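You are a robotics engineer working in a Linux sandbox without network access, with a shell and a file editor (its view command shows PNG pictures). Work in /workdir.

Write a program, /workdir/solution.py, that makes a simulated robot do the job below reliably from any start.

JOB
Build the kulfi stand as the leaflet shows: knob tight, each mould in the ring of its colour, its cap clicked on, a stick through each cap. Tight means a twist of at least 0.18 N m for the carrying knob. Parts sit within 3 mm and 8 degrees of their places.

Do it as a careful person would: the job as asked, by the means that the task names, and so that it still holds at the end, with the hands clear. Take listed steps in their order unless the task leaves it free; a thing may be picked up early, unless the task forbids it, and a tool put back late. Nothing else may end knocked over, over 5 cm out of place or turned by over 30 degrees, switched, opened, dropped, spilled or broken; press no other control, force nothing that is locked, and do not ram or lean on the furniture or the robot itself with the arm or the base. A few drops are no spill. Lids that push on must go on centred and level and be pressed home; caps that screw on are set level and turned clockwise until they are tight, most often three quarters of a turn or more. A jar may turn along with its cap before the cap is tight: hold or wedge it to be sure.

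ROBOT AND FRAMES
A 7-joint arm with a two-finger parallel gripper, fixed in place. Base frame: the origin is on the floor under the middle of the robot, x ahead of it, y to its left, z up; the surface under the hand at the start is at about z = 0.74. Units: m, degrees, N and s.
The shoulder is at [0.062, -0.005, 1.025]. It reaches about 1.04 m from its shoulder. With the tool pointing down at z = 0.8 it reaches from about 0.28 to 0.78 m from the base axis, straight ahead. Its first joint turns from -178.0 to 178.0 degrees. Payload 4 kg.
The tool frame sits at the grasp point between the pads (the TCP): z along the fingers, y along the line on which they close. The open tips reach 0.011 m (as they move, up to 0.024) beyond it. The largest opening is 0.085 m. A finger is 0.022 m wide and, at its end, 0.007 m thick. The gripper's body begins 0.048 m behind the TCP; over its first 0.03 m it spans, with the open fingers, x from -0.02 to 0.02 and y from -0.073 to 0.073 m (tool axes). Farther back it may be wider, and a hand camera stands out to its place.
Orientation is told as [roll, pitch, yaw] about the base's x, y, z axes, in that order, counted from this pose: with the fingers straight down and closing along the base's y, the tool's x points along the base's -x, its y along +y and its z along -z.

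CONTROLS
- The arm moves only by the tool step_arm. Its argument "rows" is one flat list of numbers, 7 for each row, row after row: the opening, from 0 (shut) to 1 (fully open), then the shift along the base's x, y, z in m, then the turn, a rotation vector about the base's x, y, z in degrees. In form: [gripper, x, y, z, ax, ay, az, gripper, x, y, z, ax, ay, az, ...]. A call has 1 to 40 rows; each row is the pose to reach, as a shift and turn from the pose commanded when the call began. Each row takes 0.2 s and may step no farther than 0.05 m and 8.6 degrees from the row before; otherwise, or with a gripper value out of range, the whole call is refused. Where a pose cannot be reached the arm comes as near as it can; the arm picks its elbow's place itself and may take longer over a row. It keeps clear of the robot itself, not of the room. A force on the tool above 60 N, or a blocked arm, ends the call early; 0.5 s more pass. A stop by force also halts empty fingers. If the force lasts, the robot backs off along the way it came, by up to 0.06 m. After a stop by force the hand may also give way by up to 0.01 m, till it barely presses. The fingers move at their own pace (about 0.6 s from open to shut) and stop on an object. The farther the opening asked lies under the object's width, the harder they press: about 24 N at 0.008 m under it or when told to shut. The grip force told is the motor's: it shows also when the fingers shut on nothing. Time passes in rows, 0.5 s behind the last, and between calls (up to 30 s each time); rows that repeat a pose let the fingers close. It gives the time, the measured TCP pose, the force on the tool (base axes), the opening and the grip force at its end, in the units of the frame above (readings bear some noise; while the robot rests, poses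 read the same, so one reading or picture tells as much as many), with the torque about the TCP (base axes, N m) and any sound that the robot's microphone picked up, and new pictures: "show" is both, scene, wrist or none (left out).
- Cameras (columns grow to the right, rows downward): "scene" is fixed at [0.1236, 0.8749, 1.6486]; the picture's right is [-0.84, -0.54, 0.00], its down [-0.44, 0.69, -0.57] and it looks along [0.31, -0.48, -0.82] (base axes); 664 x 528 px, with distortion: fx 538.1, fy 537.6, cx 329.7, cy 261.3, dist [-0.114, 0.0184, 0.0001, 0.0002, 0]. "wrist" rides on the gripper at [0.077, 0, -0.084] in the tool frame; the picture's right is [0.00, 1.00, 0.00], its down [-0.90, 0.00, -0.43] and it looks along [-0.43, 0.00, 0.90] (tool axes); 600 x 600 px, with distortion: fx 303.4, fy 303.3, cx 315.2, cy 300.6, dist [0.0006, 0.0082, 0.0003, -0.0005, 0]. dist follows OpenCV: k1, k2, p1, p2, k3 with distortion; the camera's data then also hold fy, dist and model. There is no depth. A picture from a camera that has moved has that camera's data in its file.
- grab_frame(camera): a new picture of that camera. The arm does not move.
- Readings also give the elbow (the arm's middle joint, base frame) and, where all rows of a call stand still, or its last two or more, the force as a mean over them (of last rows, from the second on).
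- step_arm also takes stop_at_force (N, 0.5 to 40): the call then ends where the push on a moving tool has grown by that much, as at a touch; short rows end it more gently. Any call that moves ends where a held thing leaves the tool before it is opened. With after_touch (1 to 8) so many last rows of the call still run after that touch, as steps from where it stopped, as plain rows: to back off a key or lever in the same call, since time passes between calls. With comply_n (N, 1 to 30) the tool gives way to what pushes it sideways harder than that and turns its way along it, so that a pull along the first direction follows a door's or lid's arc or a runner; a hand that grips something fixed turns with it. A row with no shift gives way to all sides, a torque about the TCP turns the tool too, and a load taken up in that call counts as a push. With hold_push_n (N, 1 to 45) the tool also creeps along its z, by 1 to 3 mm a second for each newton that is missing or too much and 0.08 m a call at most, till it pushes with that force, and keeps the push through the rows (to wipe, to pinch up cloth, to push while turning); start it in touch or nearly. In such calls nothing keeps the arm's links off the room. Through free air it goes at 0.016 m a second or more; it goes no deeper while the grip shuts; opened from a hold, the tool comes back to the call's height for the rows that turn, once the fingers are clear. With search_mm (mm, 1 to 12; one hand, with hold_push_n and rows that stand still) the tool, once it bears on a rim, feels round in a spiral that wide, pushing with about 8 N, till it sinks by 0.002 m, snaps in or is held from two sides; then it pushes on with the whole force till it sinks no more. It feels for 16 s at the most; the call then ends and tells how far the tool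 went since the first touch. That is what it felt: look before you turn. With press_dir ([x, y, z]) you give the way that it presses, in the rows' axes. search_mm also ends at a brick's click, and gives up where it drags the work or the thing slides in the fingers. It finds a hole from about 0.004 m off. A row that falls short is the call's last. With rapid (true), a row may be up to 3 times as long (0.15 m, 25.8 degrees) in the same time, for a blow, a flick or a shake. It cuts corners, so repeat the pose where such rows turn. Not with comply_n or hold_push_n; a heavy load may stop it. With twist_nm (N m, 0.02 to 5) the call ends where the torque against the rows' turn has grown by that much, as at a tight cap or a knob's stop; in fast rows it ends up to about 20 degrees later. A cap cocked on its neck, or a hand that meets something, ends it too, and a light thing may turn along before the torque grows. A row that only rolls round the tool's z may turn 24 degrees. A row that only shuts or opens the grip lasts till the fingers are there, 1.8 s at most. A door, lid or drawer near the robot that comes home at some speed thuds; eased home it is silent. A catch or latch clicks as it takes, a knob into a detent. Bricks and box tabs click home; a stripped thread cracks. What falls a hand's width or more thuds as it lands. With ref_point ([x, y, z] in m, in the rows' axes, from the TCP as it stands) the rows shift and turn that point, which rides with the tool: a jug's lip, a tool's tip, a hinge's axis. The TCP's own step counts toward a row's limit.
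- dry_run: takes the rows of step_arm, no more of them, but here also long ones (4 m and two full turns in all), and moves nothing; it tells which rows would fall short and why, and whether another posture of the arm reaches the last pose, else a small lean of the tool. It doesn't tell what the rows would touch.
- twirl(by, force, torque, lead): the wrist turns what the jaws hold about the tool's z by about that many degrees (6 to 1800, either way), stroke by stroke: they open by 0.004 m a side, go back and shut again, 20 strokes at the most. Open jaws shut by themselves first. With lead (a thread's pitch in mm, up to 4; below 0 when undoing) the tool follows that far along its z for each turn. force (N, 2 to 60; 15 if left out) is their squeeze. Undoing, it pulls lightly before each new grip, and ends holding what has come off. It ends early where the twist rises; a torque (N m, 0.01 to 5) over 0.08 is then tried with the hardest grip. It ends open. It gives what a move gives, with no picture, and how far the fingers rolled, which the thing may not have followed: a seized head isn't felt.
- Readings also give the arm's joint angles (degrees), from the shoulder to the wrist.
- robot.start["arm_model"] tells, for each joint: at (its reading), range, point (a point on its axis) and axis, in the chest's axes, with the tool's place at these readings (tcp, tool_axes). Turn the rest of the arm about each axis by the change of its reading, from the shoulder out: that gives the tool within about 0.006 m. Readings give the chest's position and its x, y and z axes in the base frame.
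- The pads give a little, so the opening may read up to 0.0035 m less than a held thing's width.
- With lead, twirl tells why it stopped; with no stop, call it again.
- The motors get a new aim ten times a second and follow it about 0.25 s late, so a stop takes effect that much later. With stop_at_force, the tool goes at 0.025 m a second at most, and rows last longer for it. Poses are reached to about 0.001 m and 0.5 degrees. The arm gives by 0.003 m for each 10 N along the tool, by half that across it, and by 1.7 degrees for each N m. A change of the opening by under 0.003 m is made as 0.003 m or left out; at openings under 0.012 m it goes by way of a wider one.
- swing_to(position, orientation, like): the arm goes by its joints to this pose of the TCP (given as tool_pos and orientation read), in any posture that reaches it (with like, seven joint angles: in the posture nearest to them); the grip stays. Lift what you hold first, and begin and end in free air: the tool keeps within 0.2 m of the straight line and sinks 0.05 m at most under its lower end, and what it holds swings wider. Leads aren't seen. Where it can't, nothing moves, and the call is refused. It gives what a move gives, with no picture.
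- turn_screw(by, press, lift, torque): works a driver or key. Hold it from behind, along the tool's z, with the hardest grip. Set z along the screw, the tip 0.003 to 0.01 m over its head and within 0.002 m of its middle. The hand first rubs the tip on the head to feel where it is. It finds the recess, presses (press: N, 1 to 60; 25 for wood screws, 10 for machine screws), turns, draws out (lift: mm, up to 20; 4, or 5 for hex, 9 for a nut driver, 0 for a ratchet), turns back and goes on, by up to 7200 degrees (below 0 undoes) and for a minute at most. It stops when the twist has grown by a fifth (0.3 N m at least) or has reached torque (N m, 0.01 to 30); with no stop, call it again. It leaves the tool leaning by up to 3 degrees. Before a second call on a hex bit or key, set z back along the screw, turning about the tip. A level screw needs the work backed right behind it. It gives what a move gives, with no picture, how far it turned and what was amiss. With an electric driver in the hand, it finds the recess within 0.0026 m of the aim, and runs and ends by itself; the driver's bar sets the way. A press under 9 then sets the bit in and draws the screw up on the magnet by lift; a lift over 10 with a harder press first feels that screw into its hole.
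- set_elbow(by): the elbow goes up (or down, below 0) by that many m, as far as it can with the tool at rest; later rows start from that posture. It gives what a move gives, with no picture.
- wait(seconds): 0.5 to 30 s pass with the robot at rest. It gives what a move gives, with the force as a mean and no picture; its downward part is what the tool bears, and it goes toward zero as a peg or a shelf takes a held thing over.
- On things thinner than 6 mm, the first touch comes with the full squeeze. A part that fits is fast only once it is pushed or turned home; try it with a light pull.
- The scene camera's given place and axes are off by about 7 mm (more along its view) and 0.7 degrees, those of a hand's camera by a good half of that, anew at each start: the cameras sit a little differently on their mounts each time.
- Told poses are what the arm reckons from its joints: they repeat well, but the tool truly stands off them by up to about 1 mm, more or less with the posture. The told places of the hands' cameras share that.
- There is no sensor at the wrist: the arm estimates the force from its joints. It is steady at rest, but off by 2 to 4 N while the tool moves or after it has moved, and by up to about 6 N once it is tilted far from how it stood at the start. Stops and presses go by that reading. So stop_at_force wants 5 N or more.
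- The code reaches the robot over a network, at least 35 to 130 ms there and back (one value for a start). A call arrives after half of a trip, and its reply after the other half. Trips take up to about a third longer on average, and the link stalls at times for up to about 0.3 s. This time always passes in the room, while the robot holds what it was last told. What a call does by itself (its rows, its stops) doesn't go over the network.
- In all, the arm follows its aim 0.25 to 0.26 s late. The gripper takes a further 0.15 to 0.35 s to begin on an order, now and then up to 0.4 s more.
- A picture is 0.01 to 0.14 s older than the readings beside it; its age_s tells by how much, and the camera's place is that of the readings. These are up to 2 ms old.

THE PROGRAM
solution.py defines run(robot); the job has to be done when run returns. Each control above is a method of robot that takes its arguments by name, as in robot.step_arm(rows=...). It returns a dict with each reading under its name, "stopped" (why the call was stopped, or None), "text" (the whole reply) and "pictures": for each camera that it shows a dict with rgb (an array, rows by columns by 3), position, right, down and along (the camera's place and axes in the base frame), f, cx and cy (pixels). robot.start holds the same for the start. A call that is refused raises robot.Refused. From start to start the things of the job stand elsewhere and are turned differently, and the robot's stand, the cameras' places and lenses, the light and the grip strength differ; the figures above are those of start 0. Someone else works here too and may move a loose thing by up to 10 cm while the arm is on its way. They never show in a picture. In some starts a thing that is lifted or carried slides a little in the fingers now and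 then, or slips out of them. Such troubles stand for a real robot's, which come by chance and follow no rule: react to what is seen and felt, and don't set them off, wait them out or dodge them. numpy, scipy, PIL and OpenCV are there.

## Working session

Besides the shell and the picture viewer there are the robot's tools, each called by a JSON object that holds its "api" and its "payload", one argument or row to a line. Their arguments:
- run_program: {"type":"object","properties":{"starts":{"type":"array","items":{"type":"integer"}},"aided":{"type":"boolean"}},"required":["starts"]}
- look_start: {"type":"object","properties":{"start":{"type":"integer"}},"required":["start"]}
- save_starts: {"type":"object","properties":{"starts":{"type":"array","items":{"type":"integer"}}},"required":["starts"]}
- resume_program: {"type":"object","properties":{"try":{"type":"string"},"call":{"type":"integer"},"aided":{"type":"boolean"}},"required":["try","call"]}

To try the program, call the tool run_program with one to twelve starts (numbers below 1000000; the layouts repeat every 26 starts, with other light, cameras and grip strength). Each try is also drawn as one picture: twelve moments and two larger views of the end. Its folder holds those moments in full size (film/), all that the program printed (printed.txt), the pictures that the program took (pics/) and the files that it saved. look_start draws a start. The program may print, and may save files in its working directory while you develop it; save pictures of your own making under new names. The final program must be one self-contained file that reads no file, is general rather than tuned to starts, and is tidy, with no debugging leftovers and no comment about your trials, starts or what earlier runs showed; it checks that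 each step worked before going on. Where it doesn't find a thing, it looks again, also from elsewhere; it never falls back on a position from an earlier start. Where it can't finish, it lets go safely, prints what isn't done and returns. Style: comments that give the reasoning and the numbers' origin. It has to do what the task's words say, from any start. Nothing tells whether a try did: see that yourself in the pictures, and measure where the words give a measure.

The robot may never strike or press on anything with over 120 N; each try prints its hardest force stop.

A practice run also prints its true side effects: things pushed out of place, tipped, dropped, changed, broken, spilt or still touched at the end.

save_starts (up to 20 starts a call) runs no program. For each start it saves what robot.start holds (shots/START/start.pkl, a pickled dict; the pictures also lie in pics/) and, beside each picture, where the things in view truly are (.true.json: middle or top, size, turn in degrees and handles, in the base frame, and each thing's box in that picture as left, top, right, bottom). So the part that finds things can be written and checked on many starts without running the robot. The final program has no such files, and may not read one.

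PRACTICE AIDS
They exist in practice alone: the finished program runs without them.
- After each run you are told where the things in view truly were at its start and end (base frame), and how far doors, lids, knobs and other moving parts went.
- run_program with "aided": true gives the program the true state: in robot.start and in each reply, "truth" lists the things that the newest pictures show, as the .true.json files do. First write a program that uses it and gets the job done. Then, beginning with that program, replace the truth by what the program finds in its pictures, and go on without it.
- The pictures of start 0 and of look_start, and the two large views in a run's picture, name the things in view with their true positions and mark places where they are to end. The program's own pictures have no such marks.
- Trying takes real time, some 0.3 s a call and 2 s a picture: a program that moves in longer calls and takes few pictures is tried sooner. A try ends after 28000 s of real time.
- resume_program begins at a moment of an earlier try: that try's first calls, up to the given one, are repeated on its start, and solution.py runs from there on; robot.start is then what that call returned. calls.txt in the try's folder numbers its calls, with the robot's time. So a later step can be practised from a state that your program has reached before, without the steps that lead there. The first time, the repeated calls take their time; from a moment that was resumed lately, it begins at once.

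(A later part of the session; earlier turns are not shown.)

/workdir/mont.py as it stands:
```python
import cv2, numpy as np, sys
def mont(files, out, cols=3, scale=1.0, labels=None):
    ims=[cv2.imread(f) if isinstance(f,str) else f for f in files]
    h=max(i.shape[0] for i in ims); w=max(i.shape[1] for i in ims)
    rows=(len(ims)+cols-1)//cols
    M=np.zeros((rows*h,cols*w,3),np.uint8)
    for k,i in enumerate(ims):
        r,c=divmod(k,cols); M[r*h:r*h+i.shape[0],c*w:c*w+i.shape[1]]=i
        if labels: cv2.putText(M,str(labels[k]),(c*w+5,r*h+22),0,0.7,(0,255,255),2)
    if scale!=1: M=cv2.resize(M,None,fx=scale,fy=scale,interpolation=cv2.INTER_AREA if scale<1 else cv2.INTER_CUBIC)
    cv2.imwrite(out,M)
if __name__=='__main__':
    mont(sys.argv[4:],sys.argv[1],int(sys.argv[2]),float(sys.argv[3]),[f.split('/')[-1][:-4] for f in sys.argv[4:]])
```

```bash
cd /workdir && P=runs/052_start163/pics; python mont.py /tmp/m.png 4 0.6 $P/011_wrist.png $P/027_wrist.png $P/036_wrist.png $P/039_wrist.png $P/041_wrist.png $P/049_wrist.png $P/051_wrist.png $P/058_wrist.png $P/062_wrist.png $P/064_wrist.png $P/071_wrist.png $P/074_wrist.png; cat src/50_fit.py
```

```text
# ---------------------------------------------------------------- fitting shapes to pictures

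CHANCE = 0.25  # share of a shape's edges that clutter meets by chance


class Match:
    """Edge points of a thing at a pose, each paired with the picture's best edge within reach pixels across it."""

    def __init__(self, view, frame, local, across, reach):
        self.view, self.local, self.pixels = view, local, view.project(apply(frame, local))
        self.scale = view.focal[0] / norm(frame[:3, 3] - view.eye)
        along = unit(np.cross(across, local - apply(inverse(frame), view.eye)))
        tangents = unit(view.project(apply(frame, local + 1e-4 * along)) - self.pixels)
        self.normals = tangents[:, ::-1] * [1, -1]
        outwards = view.project(apply(frame, local + 1e-4 * across)) - self.pixels
        self.normals *= np.sign((outwards * self.normals).sum(1))[:, None]

        steps = np.arange(-reach - 1, reach + 1.1, 0.5)
        spots = (self.pixels[:, None, None] + steps[None, :, None, None] * self.normals[:, None, None]
                 + np.array([-1.2, 0, 1.2])[None, None, :, None] * tangents[:, None, None])
        profile = sample(smooth(view), spots).mean(2)
        slope = norm(profile[:, :-2] - profile[:, 2:])
        before, peak, after = slope[:, :-2], slope[:, 1:-1], slope[:, 2:]
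        merit = np.sqrt(peak) * np.exp(-(steps[2:-2] / reach) ** 2) * (peak >= before) * (peak > after)
        best = np.arange(len(local)), merit.argmax(1)
        bend = np.minimum(before - 2 * peak + after, -1e-6)
        self.offsets = steps[2:-2][best[1]] + np.clip(0.25 * (before - after) / bend, -0.5, 0.5)[best]
        # Grain makes slopes of about 3 grey levels a pixel; from 10 on an edge counts fully.
        self.weights = np.clip((peak[best] - 3) / 7, 0, 1) * (merit[best] > 0)

    @classmethod
    def of_part(cls, part, view, reach, blockers=()):
        local, across = part.shape.edges(apply(inverse(part.pose), view.eye))
        seen = in_sight(view, apply(part.pose, local), blockers)
        match = cls(view, part.pose, local[seen], across[seen], reach)
        match.share = seen.mean()
        return match

    def misses(self, frame):
        """In pixels, were the part at that pose."""
        moved = self.view.project(apply(frame, self.local)) - self.pixels
        return np.nan_to_num((moved * self.normals).sum(1) - self.offsets)

    def trust(self, frame, reach):
        """Weights for the misses: edges are good to 0.3 px, but a view counts as 25 separate edges at most."""
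        weights = self.weights / (1 + (self.misses(frame) / (0.35 * reach)) ** 2) ** 2
        return np.sqrt(weights / max(1, weights.sum() / 25)) / 0.3

    def support(self, slack=0.8):
        """How well each edge is met. From close by, the shapes' own errors of some 0.3 mm add to the slack."""
        return self.weights * np.exp(-0.5 * self.offsets ** 2 / (slack ** 2 + (0.3 * MM * self.scale) ** 2))

    def hits(self, frames, slack):
        """For many poses at once: about how many of the edges would be met within slack pixels."""
        some = slice(None, None, len(self.local) // 120 + 1)
        points = self.local[some] @ frames[:, :3, :3].swapaxes(1, 2) + frames[:, None, :3, 3]
        ways = np.round(np.nan_to_num(heading(self.normals[some].T)) * EDGE_WAYS / 180).astype(int) % EDGE_WAYS
        off = edge_gaps(self.view)[(ways, *cells(self.view.rgb, self.view.project(points)))] / 4
        return np.maximum(1 - (off / slack) ** 2, 0).sum(1) * some.step


def cast_about(merit):
    """The six values of best merit, up to about 2.5 off: random guesses, ever closer round the best so far."""
    rng, best = np.random.default_rng(0), np.zeros((10, 6))
    for size, slack in ((1.1, 5), (0.45, 3.5), (0.2, 2.5), (0.1, 2)):
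        guesses = np.vstack([best, np.repeat(best, 70, axis=0) + rng.normal(0, size, (700, 6))])
        best = guesses[np.argsort(-merit(guesses, slack) * np.exp(-0.01 * norm(guesses) ** 2))[:10]]
    return best[0]


def gauss_newton(misses, weights, values, rounds=2):
    """Reweighted least squares on values that are scaled to be about 1 off at most."""
    for _ in range(rounds):
        here, scale = misses(values), weights(values)
        slopes = np.array([misses(values + 1e-3 * step) - here for step in np.eye(len(values))]) * scale / 1e-3
        values = values - np.linalg.solve(slopes @ slopes.T + np.eye(len(values)), slopes @ (here * scale) + values)
    return values


class Fit:
    """Moves a part, with any riders that are fixed to it, until the edges lie on those of the views.

    spread: how far off it may be, in mm along and degrees about the axes (the base's, if none are given).
    With wide, the nearest edges need not be the right ones, and the whole spread is searched first.
    """

    def __init__(self, part, views, spread, blockers=(), axes=None, pivot=None, riders=(), wide=False):
        anchor = pose(part.middle if pivot is None else pivot, axes)
        spread, values = np.array(spread, float), np.zeros(7)
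        group = [part, *riders]

        def motion(x):
            return anchor @ small_pose(x[:6] * spread) @ inverse(anchor)

        def match(reach):
            moved = [one.at(motion(values) @ one.pose) for one in group]
            return [(one, Match.of_part(now, view, reach, [*blockers, *(other for other in moved if other is not now)]))
                    for one, now in zip(group, moved) for view in views]

        def misses(x):  # the last value lets all outlines grow a little, as blur and bloom make them
            move = motion(x)
            return np.concatenate([found.misses(move @ one.pose) + 0.2 * x[6] for one, found in pairs])

        def merit(guesses, slack):
            motions = np.array([motion(guess) for guess in guesses])
            return sum(found.hits(motions @ one.pose, slack) for one, found in pairs)

        if wide:
            pairs = match(2)
            values[:6] = cast_about(merit)
        for reach in (3, 2, 1.5):
            pairs = match(reach)
            values = gauss_newton(
                misses, lambda x: np.concatenate([found.trust(motion(x) @ one.pose, reach) for one, found in pairs]),
                values)
        self.change = values[:6] * spread
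        self.pose = motion(values) @ part.pose
        if not part.shape.keyed:  # a spin about its own axis does not show, so none is made up
            self.pose[:3, :3] = shortest_turn(part.pose[:3, 2], self.pose[:3, 2]) @ part.pose[:3, :3]
        self.part, self.motion = part.at(self.pose), self.pose @ inverse(part.pose)
        self.matches = [found for _, found in match(2)]
        self.seen, self.support = self.evidence(views)

    def evidence(self, views):
        """How much these views show, in whole views of one part, and what share of those edges is met."""
        matches = [found for found in self.matches if found.view in views]
        support = np.concatenate([found.support() for found in matches])
        return sum(found.share for found in matches), support.sum() / (len(support) + 3)


def track(part, views, usual, unusual, blockers=(), **how):
    """The fit within the usual spread, unless one within the unusual is better: by the more, the less is seen."""
    near, far = Fit(part, views, usual, blockers, **how), Fit(part, views, unusual, blockers, wide=True, **how)
    near.other, far.other = far, near
    return far if far.support > near.support + 0.08 / np.clip(near.seen, 0.1, 0.8) else near


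def colour_slopes(view, points):
    """Along a line of points: the change of each colour per pixel, and the steps in pixels."""
    pixels = view.project(points)
    steps = np.gradient(pixels, axis=0)
    return (sample(smooth(view), pixels + unit(steps)) - sample(smooth(view), pixels - unit(steps))) / 2, steps


def peaks(values):
    return values == ndimage.maximum_filter1d(values, 7)


def stick_slide(stick, view):
    """How far a held stick has slid along itself. Between the pads it is dark, up to where its upper end shows.

    The end's face may be lit or not, which moves its edge by 5 mm: a slide that is shorter is not told.
    """
    far_side = -unit(((view.eye - stick.middle) @ stick.pose[:3, :3]) * [1, 1, 0])
    slides = np.arange(-22, 4, 0.1) * MM
    slopes = colour_slopes(view, apply(stick.pose, STICK.radius * far_side + (STICK.height + slides[:, None]) * Z))[0]
    rise = slopes.max(1)
    ends = slides[peaks(rise) & (rise > max(8, 0.4 * rise.max()))]
    return ends[0] if len(ends) and norm(slopes[slides > -5 * MM]).max() < 10 else 0.0


def stick_swivel(stick, view, pivot):
    """How far a held stick has swivelled about the line on which the pads close.

    That leaves it on much the same line in the picture, so only its tip tells: an edge, with flanks and no
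    other edge all the way from the fingertips up to it.
    """
    hinge, sight = view.tool[:3, 1], view.eye - stick.pose[:3, 3]
    radius, height = STICK.solids[0].profile[1]
    tip = apply(stick.pose, radius * unit((sight @ stick.pose[:3, :3]) * [1, 1, 0]) + height * Z)
    if angle_between(sight, stick.pose[:3, 2]) > 58 or not in_sight(view, tip[None])[0]:
        return 0.0

    def likeness(end):
        line = np.linspace(end, pivot, 500)
        slope, steps = map(norm, colour_slopes(view, line))
        flanks = np.mean([Match(view, np.eye(4), line + radius * side, 0 * line + side, 2).support(1.3)
                          for side in (hinge, -hinge)], axis=0)
        way = np.cumsum(steps)  # the tip's own blur reaches 3 px in
        faults = np.maximum(slope - 3, 0) * (0.12 * steps * (way > 3) + 0.3 * peaks(slope) * (way > 1.5))
        return ((flanks - 0.4) * steps - faults)[in_sight(view, line + 5 * MM * hinge)].sum()

    end_on = angle_between(tip - pivot, pivot - view.eye)
    angles = np.arange(-min(end_on, 22), 22, 0.1) * np.sign(cross(hinge, tip - pivot) @ sight)
    tips = np.array([pivot + turn(hinge, angle) @ (tip - pivot) for angle in angles])
    edge = norm(colour_slopes(view, tips)[0])
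    return angles[max(np.flatnonzero(peaks(edge)),
                      key=lambda i: likeness(tips[i]) + 2.5 * np.sqrt(min(edge[i], 25)) - 0.2 * abs(angles[i]))]
```

View /tmp/m.png

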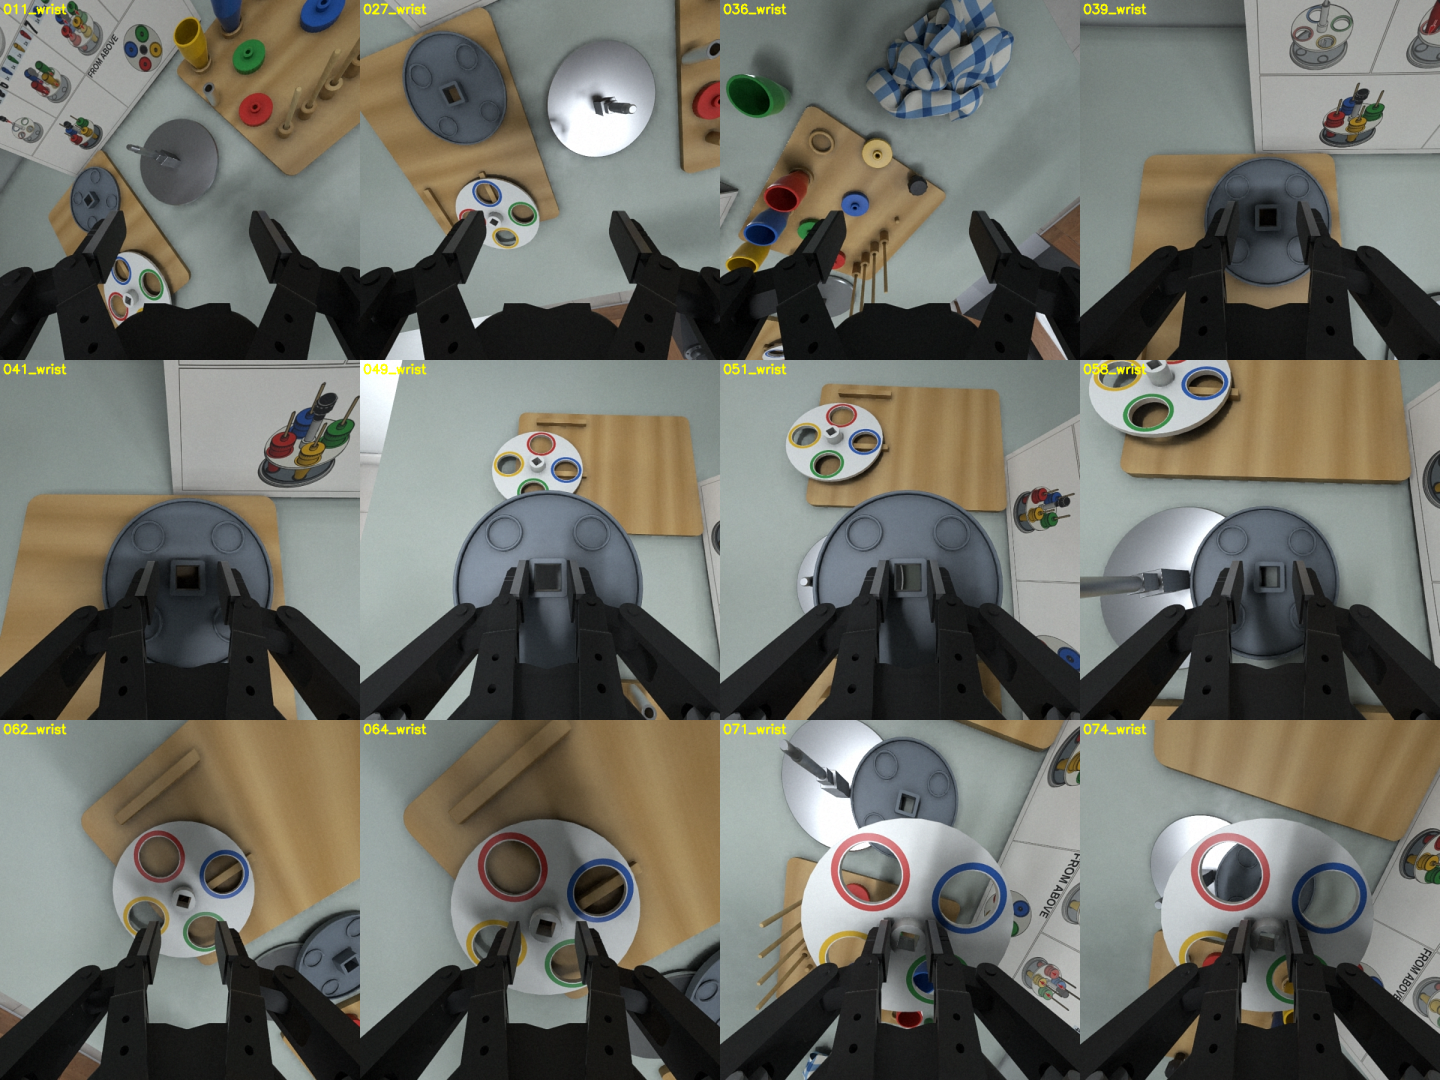

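View /workdir/runs/052_start170/film.png

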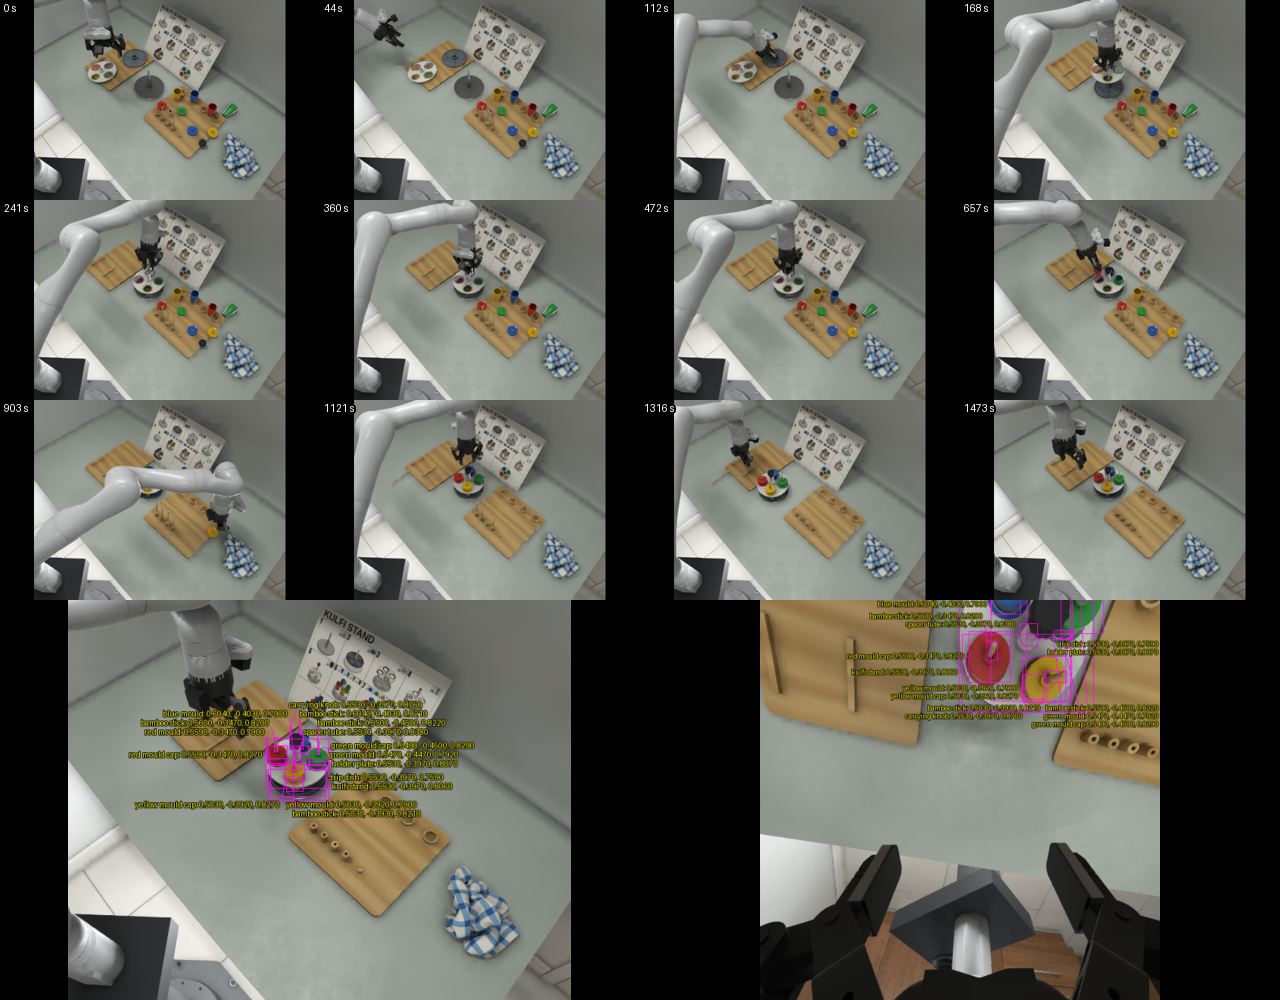

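```bash
cd /workdir && ls runs/052_start170/pics/*wrist.png | sed 's/.*\///; s/_wrist.png//' | tr '\n' ' '; cat src/42_parts.py; cat rv.py
```

```text
000 005 008 012 016 019 023 025 030 034 036 039 041 049 051 058 062 064 071 074 085 089 091 098 101 107 110 112 119 121 206 209 211 217 220 226 229 231 238 245 247 255 258 264 267 269 276 279 284 287 289 299 302 304 306 308 310 317 320 325 328 330 337 340 354 357 360 366 369 381 384 387 393 396 407 411 413 419 422 431 434 437 448 451 453 455 458 460 469 477 479 489 496 499 501 503 507 516 518 521 523 525 529 531 538 542 545 547 553 557 561 563 569 573 576 578 581 584 586 588 591 593 603 606 608 610 612 614 622 630 633 641 645 648 657 660 664 666 668 # The parts' sizes in mm were measured by fitting these models to close pictures from several sides.
RING_OFFSET = 36.0  # the rings' middles lie this far along both sides of the square post
RING_PLACES = [(RING_OFFSET * x, RING_OFFSET * y) for x, y in ((1, 1), (1, -1), (-1, -1), (-1, 1))]
STAND = Shape([Solid((78, 2.5), (80, 4.4), (80, 7.4), (78, 10)), Solid((8.85, 10), (8.85, 58), square=True),
               Solid((5.9, 58), (5.9, 74.2), square=True), Solid((4.9, 74.2), (4.9, 118.2)),
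               Solid((4.05, 118.2), (4.05, 132))], [mark(78, 10)])
DISH = Shape([Solid((72.9, 0), (72.9, 6.4)), Solid((13.85, 4), (13.85, 18), square=True)],
             [mark(70.25, 6.4), mark(9.6, 18, square=True)])
PLATE = Shape([Solid((79.8, 0), (79.8, 5)), Solid((12.8, 5), (12.8, 18.8))],
              [mark(6.5, 18.8, square=True)] + [mark(size, 5, at=at) for at in RING_PLACES for size in (22.5, 26.85)])
SPACER = Shape([Solid((8.85, 0), (8.85, 42.6))],
               [mark(size, *end) for size in (5.75, 8.42) for end in ((42.6, 1), (0, -1))])
KNOB = Shape([Solid((9.5, 0), (9.5, 13)), Solid((9.5, 13), (16.3, 17), (16.3, 29), (14.05, 32))],
             [mark(4.6, 0, -1), mark(14.05, 32)])
MOULD = Shape([Solid((10.85, 0), (20.3, 43.5), (20.3, 72))], [mark(17.55, 72)])
CAP = Shape([Solid((23.45, 0), (23.75, 11.2)), Solid((7.45, 11.2), (7.45, 18.8))],
            [mark(3.1, 18.5), mark(21, 0, -1), mark(21, 8.5, -1), mark(3.1, 8.5, -1)], hollow=(21, 8.5))
STICK = Shape([Solid((2, 0), (2.7, 1), (2.7, 124), (2, 125))])
HOLDER = Shape([Solid((8.7, 0), (8.7, 26.5))])  # the wooden socket that a stick waits in
COLOURS = ("blue", "green", "yellow", "red")  # the plate's rings, in the order of RING_PLACES


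class Part:
    """A thing of the job. Seen from any side, each of its paints lies within paint_gap of its middle."""

    def __init__(self, name, shape, paints=("edge",), paint_gap=11 * MM):
        self.name, self.shape, self.paints, self.paint_gap = name, shape, paints, paint_gap
        self.pose = self.carrier = self.seat = self.gates = None

    def on(self, carrier, height, gates, at=(0, 0)):
        """Its place in the carrier's frame, in mm. Gates are the heights where it has to get past an edge."""
        self.carrier, self.seat = carrier, pose(np.array([*at, height]) * MM)
        self.gates = (np.array(gates) - height) * MM
        return self

    @property
    def middle(self):
        return apply(self.pose, self.shape.middle)

    @property
    def tilt(self):
        return angle_between(self.pose[:3, 2], Z)

    @property
    def plain(self):
        """Whether it is of one colour all over."""
        return len(self.paints) == 1 and self.paints[0] != "edge"

    def at(self, frame):
        other = copy.copy(self)
        other.pose = frame
        return other


def seat_of(part):
    """Where the part belongs, given where its carrier is: plumb under the carrier's edge that it meets first."""
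    seat = part.carrier.pose @ part.seat
    return turned_about(seat, apply(seat, part.gates[0] * Z), shortest_turn(seat[:3, 2], Z))


def off_seat(part):
    """How far the part's middle is from its place on its carrier."""
    return norm(part.middle - apply(part.carrier.pose @ part.seat, part.shape.middle))


def is_set_on(part):
    """Whether the part sits upright over its seat and is past its first gate."""
    offset = part.pose[:3, 3] - seat_of(part)[:3, 3]
    return norm(offset[:2]) < 5 * MM and -5 * MM < offset[2] < part.gates[0] - 1.5 * MM and part.tilt < 8


def stands_in_holder(part):
    return part.shape is STICK and part.tilt < 10 and part.pose[2, 3] < BOARD_Z + HOLDER.height + 5 * MM


def holder_of(stick):
    return Part("holder", HOLDER).at(pose([*apply(stick.pose, 13 * MM * Z)[:2], BOARD_Z]))


def sockets_beside(holders, away):
    """Points on top of the four low rings and the peg that share a board with the holders. Wood on wood, they show
    too faintly to be searched for; their places (mm from the holders' middle) and sizes have 1.5 mm to spare."""
    places = np.array([holder.pose[:3, 3] for holder in holders])
    across = cross(np.linalg.svd(places - places.mean(0))[2][0], Z)
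    loops = [loop(size * MM, 9 * MM, False, (185 * MM, (52.5 - 70 * n) * MM)) for n in range(4) for size in (12.5, 19)]
    loops += [loop(6.5 * MM, height * MM, False, (0, -97.5 * MM)) for height in (8, 16)]
    board = pose(places.mean(0), turn(Z, heading(across * (across @ away))))
    return apply(board, np.vstack([points for points, _ in loops]))


def parts_of_the_job():
    """In the leaflet's order."""
    stand = Part("stand", STAND)
    dish = Part("drip dish", DISH, ("slate",), 13 * MM).on(stand, 10, (132, 58))
    plate = Part("holder plate", PLATE, COLOURS, 36 * MM).on(stand, 58, (132, 118.2, 74.2))
    spacer = Part("spacer tube", SPACER).on(stand, 76.8, (132, 118.2))
    knob = Part("knob", KNOB, ("black",), 1 * MM).on(stand, 119.4, (132,))
    moulds = [Part(f"{colour} mould", MOULD, (colour,), 1 * MM).on(plate, -44, (5, -36), at)
              for colour, at in zip(COLOURS, RING_PLACES)]
    caps = [Part(f"{colour} cap", CAP, (colour,), 1 * MM).on(mould, 64, (72,))
            for colour, mould in zip(COLOURS, moulds)]
    sticks = [Part(f"stick for the {cap.name}", STICK, ("edge", "wood"), 4 * MM).on(cap, -61, (19.2,)) for cap in caps]
    return [stand, dish, plate, spacer, knob, *moulds, *caps, *sticks]
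from dev import *
from t2 import overlay
class Run:
    def __init__(s,name):
        s.dir=sorted(glob.glob(f'/workdir/runs/{name}' if '_' in name else f'/workdir/runs/*_start{name}'))[-1]; s.d=d=pickle.load(open(s.dir+'/dev.pkl','rb')); s.m=Mount(); s.m.__dict__.update(d['mount']); s.K=Kinematics(d['start']); s.V={}
    def meta(s,n): return [v for v in s.d['views'] if v['n']==n][0]
    def view(s,n):
        if n not in s.V:
            v=s.meta(n); s.V[n]=View(v|dict(rgb=cv2.imread(sorted(glob.glob(s.dir+'/pics/*_wrist.png'),key=lambda f:int(f.split('/')[-1].split('_')[0]))[n-1-max(w['n'] for w in s.d['views'] if w['n']<1000)])[...,::-1]),s.m,v['width'])
        return s.V[n]
    def scene(s,n):
        v=s.meta(n); S=Scene()
        for p,T in zip(S.parts,v['poses']): p.pose=T
        S.built=[p for nm in v['built'] for p in S.parts if p.name==nm]; S.holders=[Part('holder',HOLDER).at(T) for T in v['holders']]
        g=s.d['ground']
        if g: G=Ground.__new__(Ground); G.__dict__.update(g); G.region=Region(g['region']['frame'],g['region']['half']); S.ground=G
        if g and 'leaflet' not in g: c=np.zeros_like(G.bare); c[G.cell(G.clutter)]=True; G.leaflet=ndimage.binary_erosion(ndimage.binary_opening(c,np.ones((21,21))),iterations=3)
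        S.area=Region(s.d['area']['frame'],s.d['area']['half']); S.by={p.name:p for p in S.parts}; return S
    def draw(s,n,size=600,centre=None,half=None,kinds=None,dots=True):
        v=s.view(n); by={p.name:p for p in parts_of_the_job()}; sn=[x for x in s.d['snaps'] if x[1]==n and (kinds is None or x[0] in kinds)]
        if half is None: c,h=np.array([300,300.]),300
        else:
            c3=apply(sn[-1][3],by[sn[-1][2]].shape.middle if centre is None else np.array(centre)*MM); c=v.project(c3); h=half*MM*v.focal[0]/norm(c3-v.eye)
        k=size/2/h; M=np.array([[k,0,size/2-k*c[0]],[0,k,size/2-k*c[1]]]); im=cv2.warpAffine(v.rgb[...,::-1].copy(),M,(size,size),flags=cv2.INTER_CUBIC)
        im=cv2.convertScaleAbs(im,alpha=235/max(np.percentile(im,97),30))
        for j,(kind,_,name,T) in enumerate(sn if dots else []):
            p,a=by[name].shape.edges(apply(inverse(T),v.eye))
            for q in v.project(apply(T,p))*k+M[:,2]:
                if np.isfinite(q).all() and abs(q).max()<9999: cv2.circle(im,(int(q[0]*16),int(q[1]*16)),16,(255,0,255) if kind=='held' else (0,255,0),-1,cv2.LINE_AA,4)
        cv2.putText(im,str(n),(5,20),0,.6,(0,255,255),2); return im
if __name__=='__main__':
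    R=Run(sys.argv[1]); ns=sys.argv[2:]; mont([R.draw(int(n),600 if len(ns)<3 else 480) for n in ns],'v/a.png',min(3,len(ns)))
```

```bash
cd /workdir && P=runs/052_start170/pics; python mont.py /tmp/m.png 4 0.6 $(for n in 407 431 479 489 496 499 501 503 578 581 584 586 588 591 593 603; do echo $P/${n}_wrist.png; done)
```

```text
(no output)
```

View /tmp/m.png

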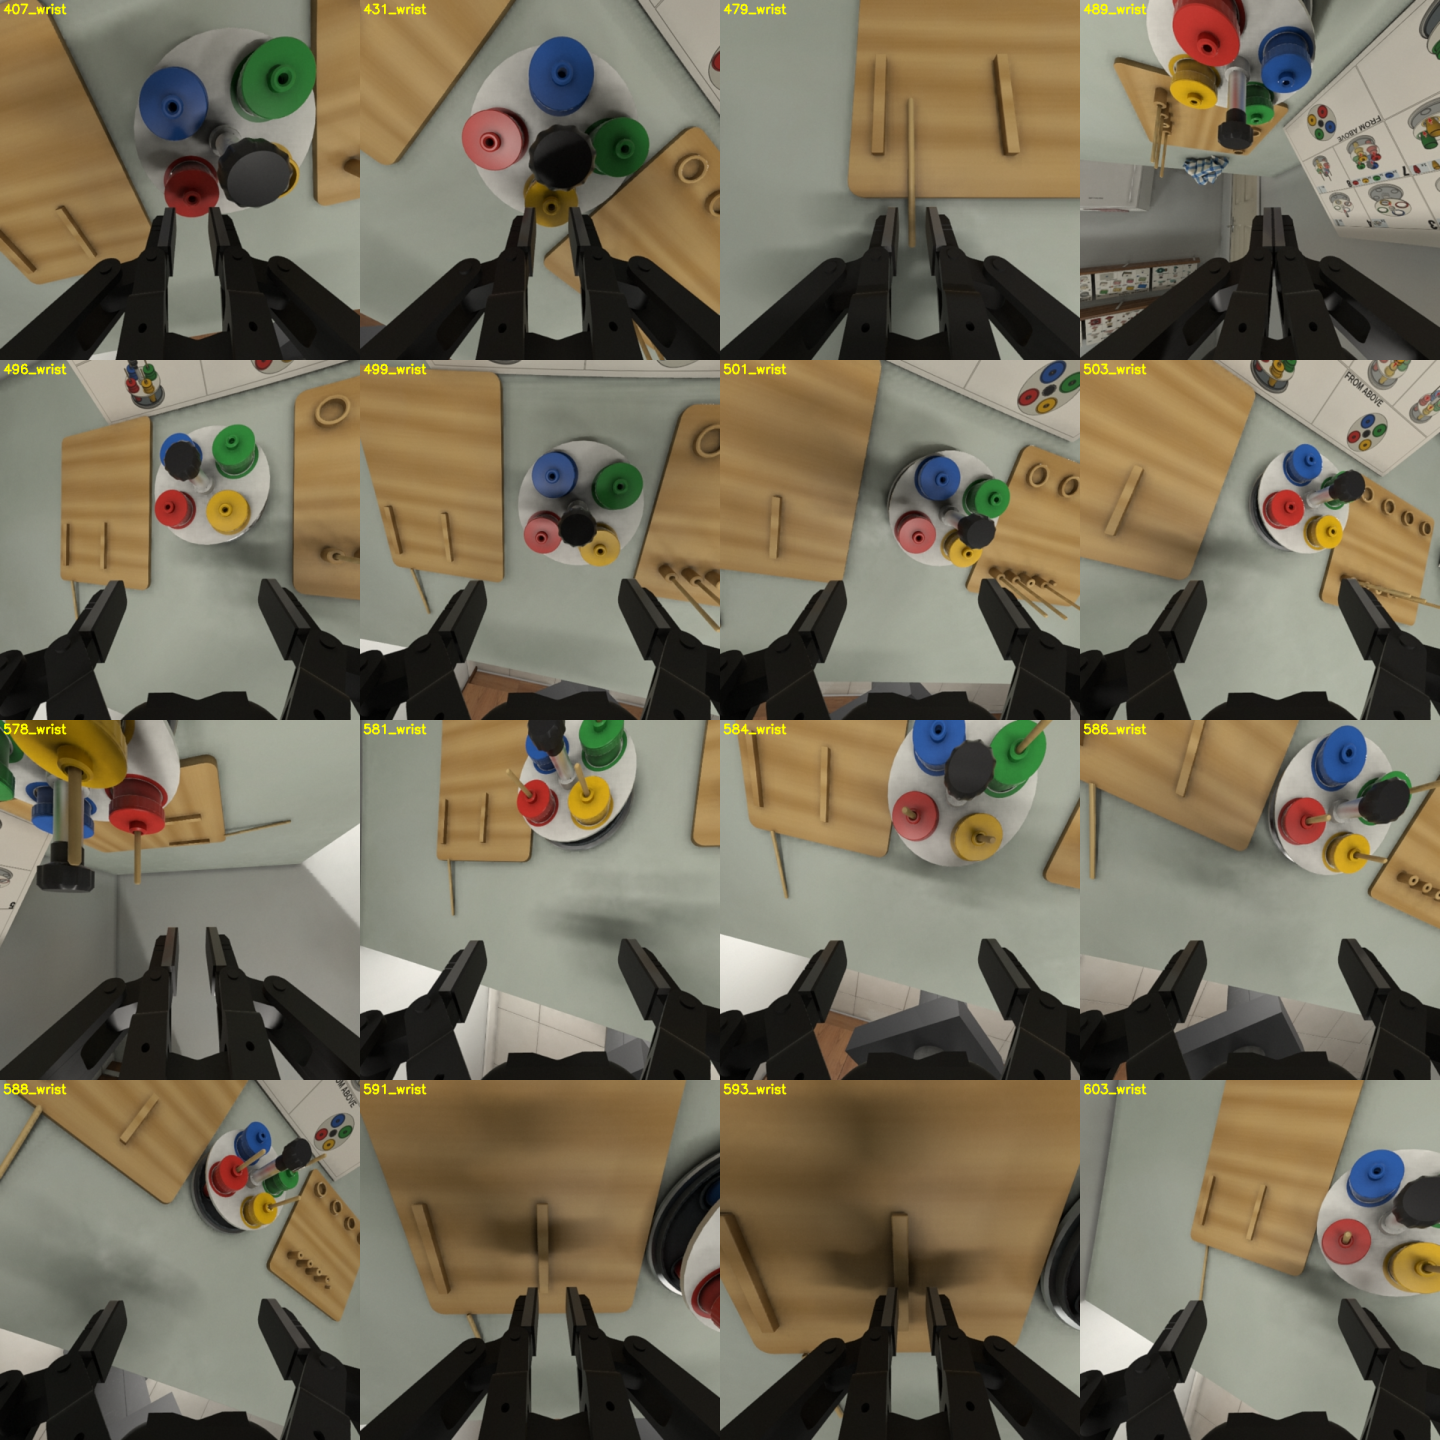

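{"api": "save_starts", "payload": {
  "starts": [170,163]
}}

```text
shots/170: start.pkl, pics/000_scene.true.json, pics/000_wrist.true.json
shots/163: start.pkl, pics/000_scene.true.json, pics/000_wrist.true.json
```

```bash
cd /workdir && cat dev.py; cat src/30_view.py src/55_search.py
```

```text
import glob,pickle,time,sys
for _f in sorted(glob.glob('/workdir/src/*.py')): exec(compile(open(_f).read(),_f,'exec'))
from mont import mont
np.set_printoptions(precision=3,suppress=True,linewidth=200)
def load(run):
    d=pickle.load(open(f'/workdir/runs/{run}/data.pkl','rb')); m=Mount(); V=[]
    for s in d['shots']:
        v=View(s,m,s['width']); m.note(s['tool'],v.told); v.tag=s['tag']; v.s=s; V.append(v)
    return d,m,V
RUNS=['007_start18','007_start19']+['008_start%d'%i for i in (0,3,4,5,8,11,14,16,20,22,23,25)]
STAT=[]
NAMES={'kulfi stand':'stand','carrying knob':'knob','bamboo stick':'stick 1'}
def myname(n): return NAMES.get(n,n.replace('mould cap','cap'))
def log(*a):
    if a[0]=='find': STAT.append(a[1:])
    else: print(*a)
# ---------------------------------------------------------------- pictures

class Mount:
    """Where the wrist camera sits on the tool: as told, and the correction that calibration finds."""

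    def __init__(self):
        self.samples = []
        self.told = np.eye(4)
        self.correction = np.eye(4)
        self.grey = None  # the table's colour as this camera shows it

    def note(self, tool, camera):
        # The tool's angles are told to 0.1 degrees only, so the told mount is averaged.
        self.samples.append(inverse(tool) @ camera)
        mean = np.mean(self.samples, axis=0)
        self.told = pose(mean[:3, 3], Rotation.from_matrix(mean[:3, :3]).as_matrix())

    @property
    def true(self):
        return self.told @ self.correction


class View:
    """One picture with the place of its camera."""

    def __init__(self, picture, mount=None, width=None):
        self.rgb = np.ascontiguousarray(picture["rgb"])
        axes = np.array([picture["right"], picture["down"], picture["along"]]).T
        self.told = pose(picture["position"], Rotation.from_matrix(axes).as_matrix())
        self.focal = np.array([picture["f"], picture.get("fy", picture["f"])])
        self.centre = np.array([picture["cx"], picture["cy"]])
        self.dist = np.array(picture.get("dist", np.zeros(5)), float)
        self.mount, self.width = mount, width
        self.maps = {}
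        self.hidden_by = []  # what the hand held
        self.masked = []  # the same, where nothing of interest lies in front of it
        self.range = self.focal[0] * 1.9 * MM  # farther off, a pixel is too coarse for the small parts

    @property
    def camera(self):
        return self.told if self.mount is None else self.told @ self.mount.correction

    @property
    def eye(self):
        return self.camera[:3, 3]

    @property
    def tool(self):
        return self.told @ inverse(self.mount.told)

    def pixels(self, local):
        """Pixels of points in the camera's frame; NaN behind it and where the lens model folds over."""
        depth = np.where(local[..., 2] > 5 * MM, local[..., 2], np.nan)
        x, y = local[..., 0] / depth, local[..., 1] / depth
        r2 = x * x + y * y
        k1, k2, p1, p2, k3 = self.dist.tolist()
        radial = np.where(r2 < 2.5, 1 + r2 * (k1 + r2 * (k2 + r2 * k3)), np.nan)
        return np.stack([x * radial + 2 * p1 * x * y + p2 * (r2 + 2 * x * x),
                         y * radial + 2 * p2 * x * y + p1 * (r2 + 2 * y * y)], -1) * self.focal + self.centre

    def project(self, points):
        return self.pixels(apply(inverse(self.camera), points))


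def sample(image, pixels, outside=0.0):
    """The image's values at an array of pixels of any shape, between the pixels' centres."""
    flat = np.nan_to_num(pixels.reshape(-1, 2), nan=-9.0).astype(np.float32)
    count = len(flat)
    flat = np.vstack([flat, np.zeros((512 - count % 512, 2), np.float32)])  # remap wants a short-sided grid
    values = cv2.remap(image, flat.reshape(-1, 512, 2), None, cv2.INTER_LINEAR, borderValue=[outside] * 4)
    return values.reshape(len(flat), *image.shape[2:])[:count].reshape(pixels.shape[:-1] + image.shape[2:])


def cells(image, pixels):
    """Rows and columns of the nearest pixels; the border's where they lie outside."""
    nearest = np.clip(np.nan_to_num(pixels) + 0.5, 0, np.float32(image.shape[1::-1]) - 1).astype(np.int32)
    return nearest[..., 1], nearest[..., 0]


def pick(image, pixels):
    return image[cells(image, pixels)]
# ---------------------------------------------------------------- finding parts

PROBES = 48  # edge points in a template
SLANT_STEP = 4.0  # degrees between templates


@functools.cache
def templates(shape):
    """Edge points (from the middle) and tangents of the round pieces, for each angle between axis and sight.

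    Also how much each template counts: one with more edges explains more of a picture.
    """
    rows, lengths = [], []
    for slant in np.radians(np.arange(SLANT_STEP / 2, 180, SLANT_STEP)):
        eye = shape.middle + 0.3 * np.array([np.sin(slant), 0, np.cos(slant)])
        points, across = shape.edges(eye, round_only=True)
        chosen = np.linspace(0, len(points) - 1, PROBES).astype(int)
        rows.append([points[chosen] - shape.middle, unit(np.cross(across, points - eye))[chosen]])
        lengths.append(len(points))
    return np.array(rows, np.float32), np.array(lengths) / max(lengths)


def template_scores(part, views, middles, axes, slack):
    """For many guesses at once: how far the share of edges that are met within slack lies above chance."""
    table, worth = templates(part.shape)
    hits, counts = np.zeros(len(middles)), np.zeros(len(middles))
    for view, first in itertools.product(views, range(0, len(middles), 2000)):
        places = apply(inverse(view.camera), middles[first:first + 2000])
        shown = np.flatnonzero(pick(open_sight(view), view.pixels(places)) * (norm(places) < view.range))
        places, up = places[shown], axes[first + shown] @ view.camera[:3, :3]
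        side = unit(np.cross(places, up))
        slants = (np.degrees(np.arccos(np.clip(-(unit(places) * up).sum(1), -0.9999, 1))) / SLANT_STEP).astype(int)
        frames = np.stack([np.cross(side, up), side, up], 1).astype(np.float32)
        points, tangents = (table[slants] @ frames[:, None]).swapaxes(0, 1)
        points += places[:, None].astype(np.float32)
        pixels = view.pixels(points)
        along = tangents[..., :2] * points[..., 2:] - points[..., :2] * tangents[..., 2:]
        ways = np.round(np.arctan2(along[..., 0], -along[..., 1]) * (EDGE_WAYS / np.pi)).astype(int) % EDGE_WAYS
        cell = cells(view.rgb, pixels)
        allowed = 1.2 + slack * view.focal[0] / places[:, 2:]
        hit = np.maximum(1 - (edge_gaps(view)[(ways, *cell)] / (4 * allowed)) ** 2, 0)
        if part.plain:
            hit *= np.where(paint_gaps(view, part.paints[0])[cell] < allowed + 1, 1, 0.3)
        seen = open_sight(view)[cell]
        hits[first + shown] += ((hit - CHANCE) * seen).sum(1) * worth[slants]
        counts[first + shown] += seen.sum(1)
    return hits / np.maximum(counts + 0.3 * PROBES, 1.8 * PROBES)  # one view alone proves little


def resting_axes(shape):
    """Where a loose part's axis may point: it stands, is propped on an edge, is upside down or lies."""
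    def cone(tilt, count):
        return [turn(towards(way), tilt) @ Z for way in np.arange(count) * 360 / count]
    if shape is STICK:
        return [Z] + cone(90, 90)[:45]
    if shape is SPACER:
        return [Z] + cone(90, 20)[:10]
    if shape.radius > 50 * MM:
        return [Z] + (cone(9, 6) + cone(20, 10) if shape is not STAND else [])
    return [Z, -Z] + (cone(22, 6) + cone(160, 6) + cone(90, 12) if shape is CAP else cone(85, 20))


def likely_places(part, views, places):
    """Those of the places where most views that look there show the part's paints."""
    votes, counts = np.zeros(len(places)), np.zeros(len(places))
    for view in views:
        local = apply(inverse(view.camera), places).astype(np.float32)
        cell = cells(view.rgb, view.pixels(local))
        seen = open_sight(view)[cell] * (norm(local) < view.range)
        near = [paint_gaps(view, paint)[cell] * local[:, 2] / view.focal[0] < part.paint_gap for paint in part.paints]
        votes += seen * (np.mean(near, axis=0) > 0.7)
        counts += seen
    return places[(votes >= 2) & (votes > 0.6 * counts)]


def vacant(places, others):
    """Which places no known part takes up. A stick is so thin that guesses 1 cm off may still mean that stick."""
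    free = np.ones(len(places), bool)
    for other in others:
        free &= other.shape.distance(apply(inverse(other.pose), places)) > (10 if other.shape is STICK else 2) * MM
    return free


def strongest(middles, scores, count, apart):
    """Indices of the best guesses that lie apart from each other."""
    left, chosen = np.argsort(-scores), []
    while len(left) and len(chosen) < count:
        chosen.append(left[0])
        left = left[norm(middles[left] - middles[left[0]]) > apart]
    return chosen


def resting_guesses(part, views, region, step, axes, highest):
    """Middles and axes for every likely place and way of resting, with the underside between the table and highest."""
    shape = part.shape
    axes = np.array(resting_axes(shape) if axes is None else axes)
    depths = -((shape.surface - shape.middle) @ np.c_[norm(axes[:, :2]), 0 * axes[:, 2], axes[:, 2]].T).min(0)
    levels = np.arange(TABLE_Z + depths.min(), highest + depths.max(), 5 * MM)
    resting = (levels[:, None] - depths > TABLE_Z - 3 * MM) & (levels[:, None] - depths < highest)
    for z, fitting in zip(levels[resting.any(1)], resting[resting.any(1)]):
        places = likely_places(part, views, region.grid(step, z).reshape(-1, 3))
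        yield np.repeat(places, fitting.sum(), axis=0), np.tile(axes[fitting], (len(places), 1))


@cached
def wood_lines(view):
    """Straight edges of something wooden, each as the rays to its two ends, in the camera's frame."""
    red = np.uint8(np.clip(150 * balanced(view)[..., 0], 0, 255))
    blue = np.uint8(np.clip(200 * balanced(view)[..., 2], 0, 255))
    found = [cv2.createLineSegmentDetector().detect(image)[0] for image in (red, blue)]
    ends = np.vstack([np.zeros((1, 2, 2))] + [lines.reshape(-1, 2, 2) for lines in found if lines is not None])
    lens = np.array([[view.focal[0], 0, view.centre[0]], [0, view.focal[1], view.centre[1]], [0, 0, 1]])
    rays = unit(np.insert(cv2.undistortPoints(ends.reshape(-1, 1, 2), lens, view.dist).reshape(-1, 2, 2), 2, 1, axis=2))
    return rays[(norm(ends[:, 0] - ends[:, 1]) > 20) & (pick(paint_gaps(view, "wood"), ends.mean(1)) < 3)]


def line_guesses(views, region):
    """Middles and axes for a stick at any slant and height: where a line of one view meets a line of another."""
    for first, second in itertools.permutations(views, 2):
        rays, others = (wood_lines(view) @ view.camera[:3, :3].T for view in (first, second))
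        normals = np.cross(others[:, 0], others[:, 1])
        depths = normals @ (second.eye - first.eye) / (rays @ normals.T + 1e-12)
        a, b = np.moveaxis(first.eye + depths[..., None] * rays[:, :, None], 1, 0)
        cosines = np.einsum("ijk,jek->ije", unit((a + b) / 2 - second.eye), others)
        meet = ((cosines.min(2) > (others[:, 0] * others[:, 1]).sum(1)) & (norm(a - b) < 1.1 * STICK.height)
                & (np.abs(a[..., 2] - TABLE_Z - 0.09) < 0.095) & region.holds(a))
        for end, way in ((a[meet], unit(b - a)[meet]), (b[meet], unit(a - b)[meet])):
            yield end + STICK.height / 2 * way, way * np.where(way[:, 2:] < 0, -1, 1)


def rough_poses(part, views, region, others, count, axes=None, highest=TABLE_Z + 20 * MM, before=()):
    """The best guesses at the part's pose: all are scored, then the best are jittered and scored ever more strictly.

    Edges of the boards look much like a fallen stick, so for that, what the views before its fall show does not count.
    """
    shape, rng = part.shape, np.random.default_rng(0)
    step = 6 * MM if shape.radius > 50 * MM else 4 * MM if part.plain else 3 * MM
    fallen_stick = shape is STICK and axes is None
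    guesses = [*resting_guesses(part, views, region, step, axes, highest), *line_guesses(views * fallen_stick, region)]
    middles, ups = map(np.vstack, zip(*guesses))
    scores = template_scores(part, views, middles, ups, step)
    kept = np.flatnonzero(scores > 0.03)
    kept = kept[vacant(middles[kept], others) & ~region.barred(middles[kept])]
    middles, ups, scores = middles[kept], ups[kept], scores[kept]
    if fallen_stick:
        scores -= np.maximum(template_scores(part, before, middles, ups, step), 0) * (ups[:, 2] < 0.97)
    chosen = strongest(middles, scores, 8 * count + 8, 1.2 * step)
    middles, ups, scores = middles[chosen], ups[chosen], scores[chosen]
    for size in step * np.array([0.8, 0.6, 0.45, 0.3, 0.2]) if chosen else ():
        jitter = rng.normal(0, 0.7 * size, (2, len(middles), 60, 3)) * (np.arange(60) > 0)[:, None]
        middles, ups = middles[:, None] + jitter[0], unit(ups[:, None] + 1.5 * jitter[1] / shape.bound)
        scores = template_scores(part, views, middles.reshape(-1, 3), ups.reshape(-1, 3), size).reshape(-1, 60)
        best = np.arange(len(scores)), scores.argmax(1)
        middles, ups, scores = middles[best], ups[best], scores[best] * vacant(middles[best], others)
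    return [(pose(middles[i] - shape.height / 2 * ups[i], shortest_turn(Z, ups[i])), scores[i])
            for i in strongest(middles, scores, count, 12 * MM)]


class Region:
    """A rectangle of the table: a level frame, the half sizes along its x and y, and a test for what is left out."""

    def __init__(self, frame, half, barred=lambda point: np.False_):
        self.frame, self.half, self.barred = frame, np.array(half), barred

    def grid(self, step, z):
        x, y = np.meshgrid(*[np.arange(-half, half + step / 2, step) for half in self.half], indexing="ij")
        return apply(self.frame, np.stack([x, y, np.full_like(x, z - self.frame[2, 3])], -1))

    def holds(self, point):
        return (np.abs(apply(inverse(self.frame), point)[..., :2]) < self.half).all(-1) & ~self.barred(point)

    def grown(self, by):
        return Region(self.frame, self.half + by)


def best_spin(part, views, others):
    """The pose turned about its axis so that square sides, dimples and coloured rings lie where they show."""
    def score(frame):
        matches = [Match.of_part(part.at(frame), view, 2, others) for view in views]
        return sum((match.support(1.2) - CHANCE).sum() for match in matches)

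    def turned(frame, angles):
        return [frame @ pose(axes=turn(Z, angle)) for angle in angles]

    best = max(turned(part.pose, range(0, 90, 4)), key=score)
    if part.shape is PLATE:
        best = max(turned(best, range(0, 360, 90)), key=lambda frame: paint_share(part.at(frame), views, others))
    return best


def paint_share(part, views, others=()):
    """How much of what should have the part's paint does."""
    if part.shape is PLATE:
        patches = [(colour, loop(24.7 * MM, 5 * MM, False, np.array(at) * MM)[0])
                   for colour, at in zip(COLOURS, RING_PLACES)]
    elif part.shape is SPACER:  # it mirrors what is around, and is sure to be grey only where it faces up
        up = part.pose[2, :3]
        patches = [("grey", loop(7.2 * MM, SPACER.height * (up[2] > 0), False)[0] if abs(up[2]) > 0.7
                    else SPACER.radius * unit(up * [1, 1, 0]) + np.outer(np.linspace(0.1, 0.9, 30), SPACER.height * Z))]
    elif part.shape is STAND:
        patches = [("grey", loop(50 * MM, 10 * MM, False)[0])]
    else:
        patches = [(part.paints[-1], part.shape.middle + 0.75 * (part.shape.surface[::5] - part.shape.middle))]
    found = [np.zeros(0)]
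    for view, (paint, points) in itertools.product(views, patches):
        points = apply(part.pose, points)
        found.append(pick(paint_gaps(view, paint), view.project(points[in_sight(view, points, others)])) <= 1)
    return np.concatenate(found).sum() / (sum(map(len, found)) + 1)


def showing(part, views, count=6):
    """The nearest views that show some of the part."""
    points = apply(part.pose, part.shape.surface[::len(part.shape.surface) // 30])
    views = [view for view in views
             if norm(view.eye - part.middle) < view.range and in_sight(view, points).mean() > 0.3]
    return sorted(views, key=lambda view: norm(view.eye - part.middle))[:count]


def settle(part, views, others):
    """The close fit of a loose part. What is nearly level is taken as level, unless a tilt fits clearly better."""
    spin = 4 * part.shape.keyed
    if stands_in_holder(part):
        part = part.at(pose([*part.middle[:2], BOARD_Z]))
        part = Fit(part, views, (4, 4, 0, 0, 0, 0), [*others, holder_of(part)], wide=True).part
        return Fit(part, views, (2, 2, 0.3, 1, 1, 0), [*others, holder_of(part)])
    free = track(part, views, (3, 3, 3, 4, 4, spin), (3, 3, 3, 6, 6, spin), others, axes=part.pose[:3, :3])
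    lying = abs(free.part.tilt - 90) < 3.5  # a stick with one end on a board slopes by more
    if 30 < free.part.tilt < 150 and not lying:
        return free
    axis = free.pose[:3, 2]
    level = turned_about(free.pose, free.part.middle, shortest_turn(axis, unit(axis * (1 - Z if lying else Z))))
    flat = Fit(part.at(level), views, (3, 3, 3, 0, 0, 4 if lying else spin), others)
    return flat if flat.support > free.support - 0.04 else free


def hole_brightness(cap, views):
    """How bright the pictures are at the upper end of the cap's hole, which ought to be dark."""
    end = apply(cap.pose, (CAP.height if cap.tilt < 90 else CAP.hollow[1]) * Z)
    return np.mean([sample(smooth(view), view.project(end)).max() for view in views])


def holds_up(fit, views, others):
    """Real parts have over half of their edges met, and most of their paint. A half-hidden one has to fit better."""
    return (fit.seen > 0.75 and fit.support > (0.45 if fit.seen > 1.3 else 0.58)
            and paint_share(fit.part, views, others) > 0.55)


def find(part, views, region, others, **search):
    """Of the guesses that hold up in a close fit, the pose of the one with most evidence; or None."""
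    fits = []
    for frame, score in rough_poses(part, views, region, others, 4, **search):
        guess = part.at(frame)
        near = showing(guess, views)
        if score < 0.1 or len(near) < 2:
            continue
        guesses = [guess]
        if part.shape.keyed:
            guess = Fit(guess, near, (3, 3, 3, 3, 3, 0), others).part
            guesses = [guess.at(best_spin(guess, near[:4], others))]
        elif part.shape is CAP:  # its body, 11 mm high, looks much the same either way up
            guesses.append(guess.at(frame @ pose(11 * MM * Z, turn(X, 180))))
        fit = min((settle(guess, near, others) for guess in guesses), key=lambda fit: hole_brightness(fit.part, near))
        log('find', part.name, score, fit.support, paint_share(fit.part, near, others), fit.seen, fit.part)
        if holds_up(fit, near, others) and vacant([fit.part.middle], others)[0]:
            fits.append(fit)
            if fit.seen > 2.5 and fit.support > 0.6:  # beyond doubt
                break
    return max(fits, key=lambda fit: (fit.support - CHANCE) * np.sqrt(fit.seen)).pose if fits else None


def find_on_carrier(part, views, others):
    """The pose of a part that was let go over its seat, and has slid home or caught on a gate; or None."""
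    fits = []
    for height in (0, *part.gates):
        guess = part.at(shifted(seat_of(part), height * Z))
        near = showing(guess, views, 4)
        if len(near) > 1:
            guess = guess.at(best_spin(guess, near, others)) if part.shape.keyed else guess
            fit = track(guess, near, (1, 1, 1, 1, 1, 3 * part.shape.keyed), (1.5, 1.5, 3, 4, 4, 0), others)
            fits += [fit] * bool(holds_up(fit, near, others))
    return max(fits, key=lambda fit: fit.support).pose if fits else None
```

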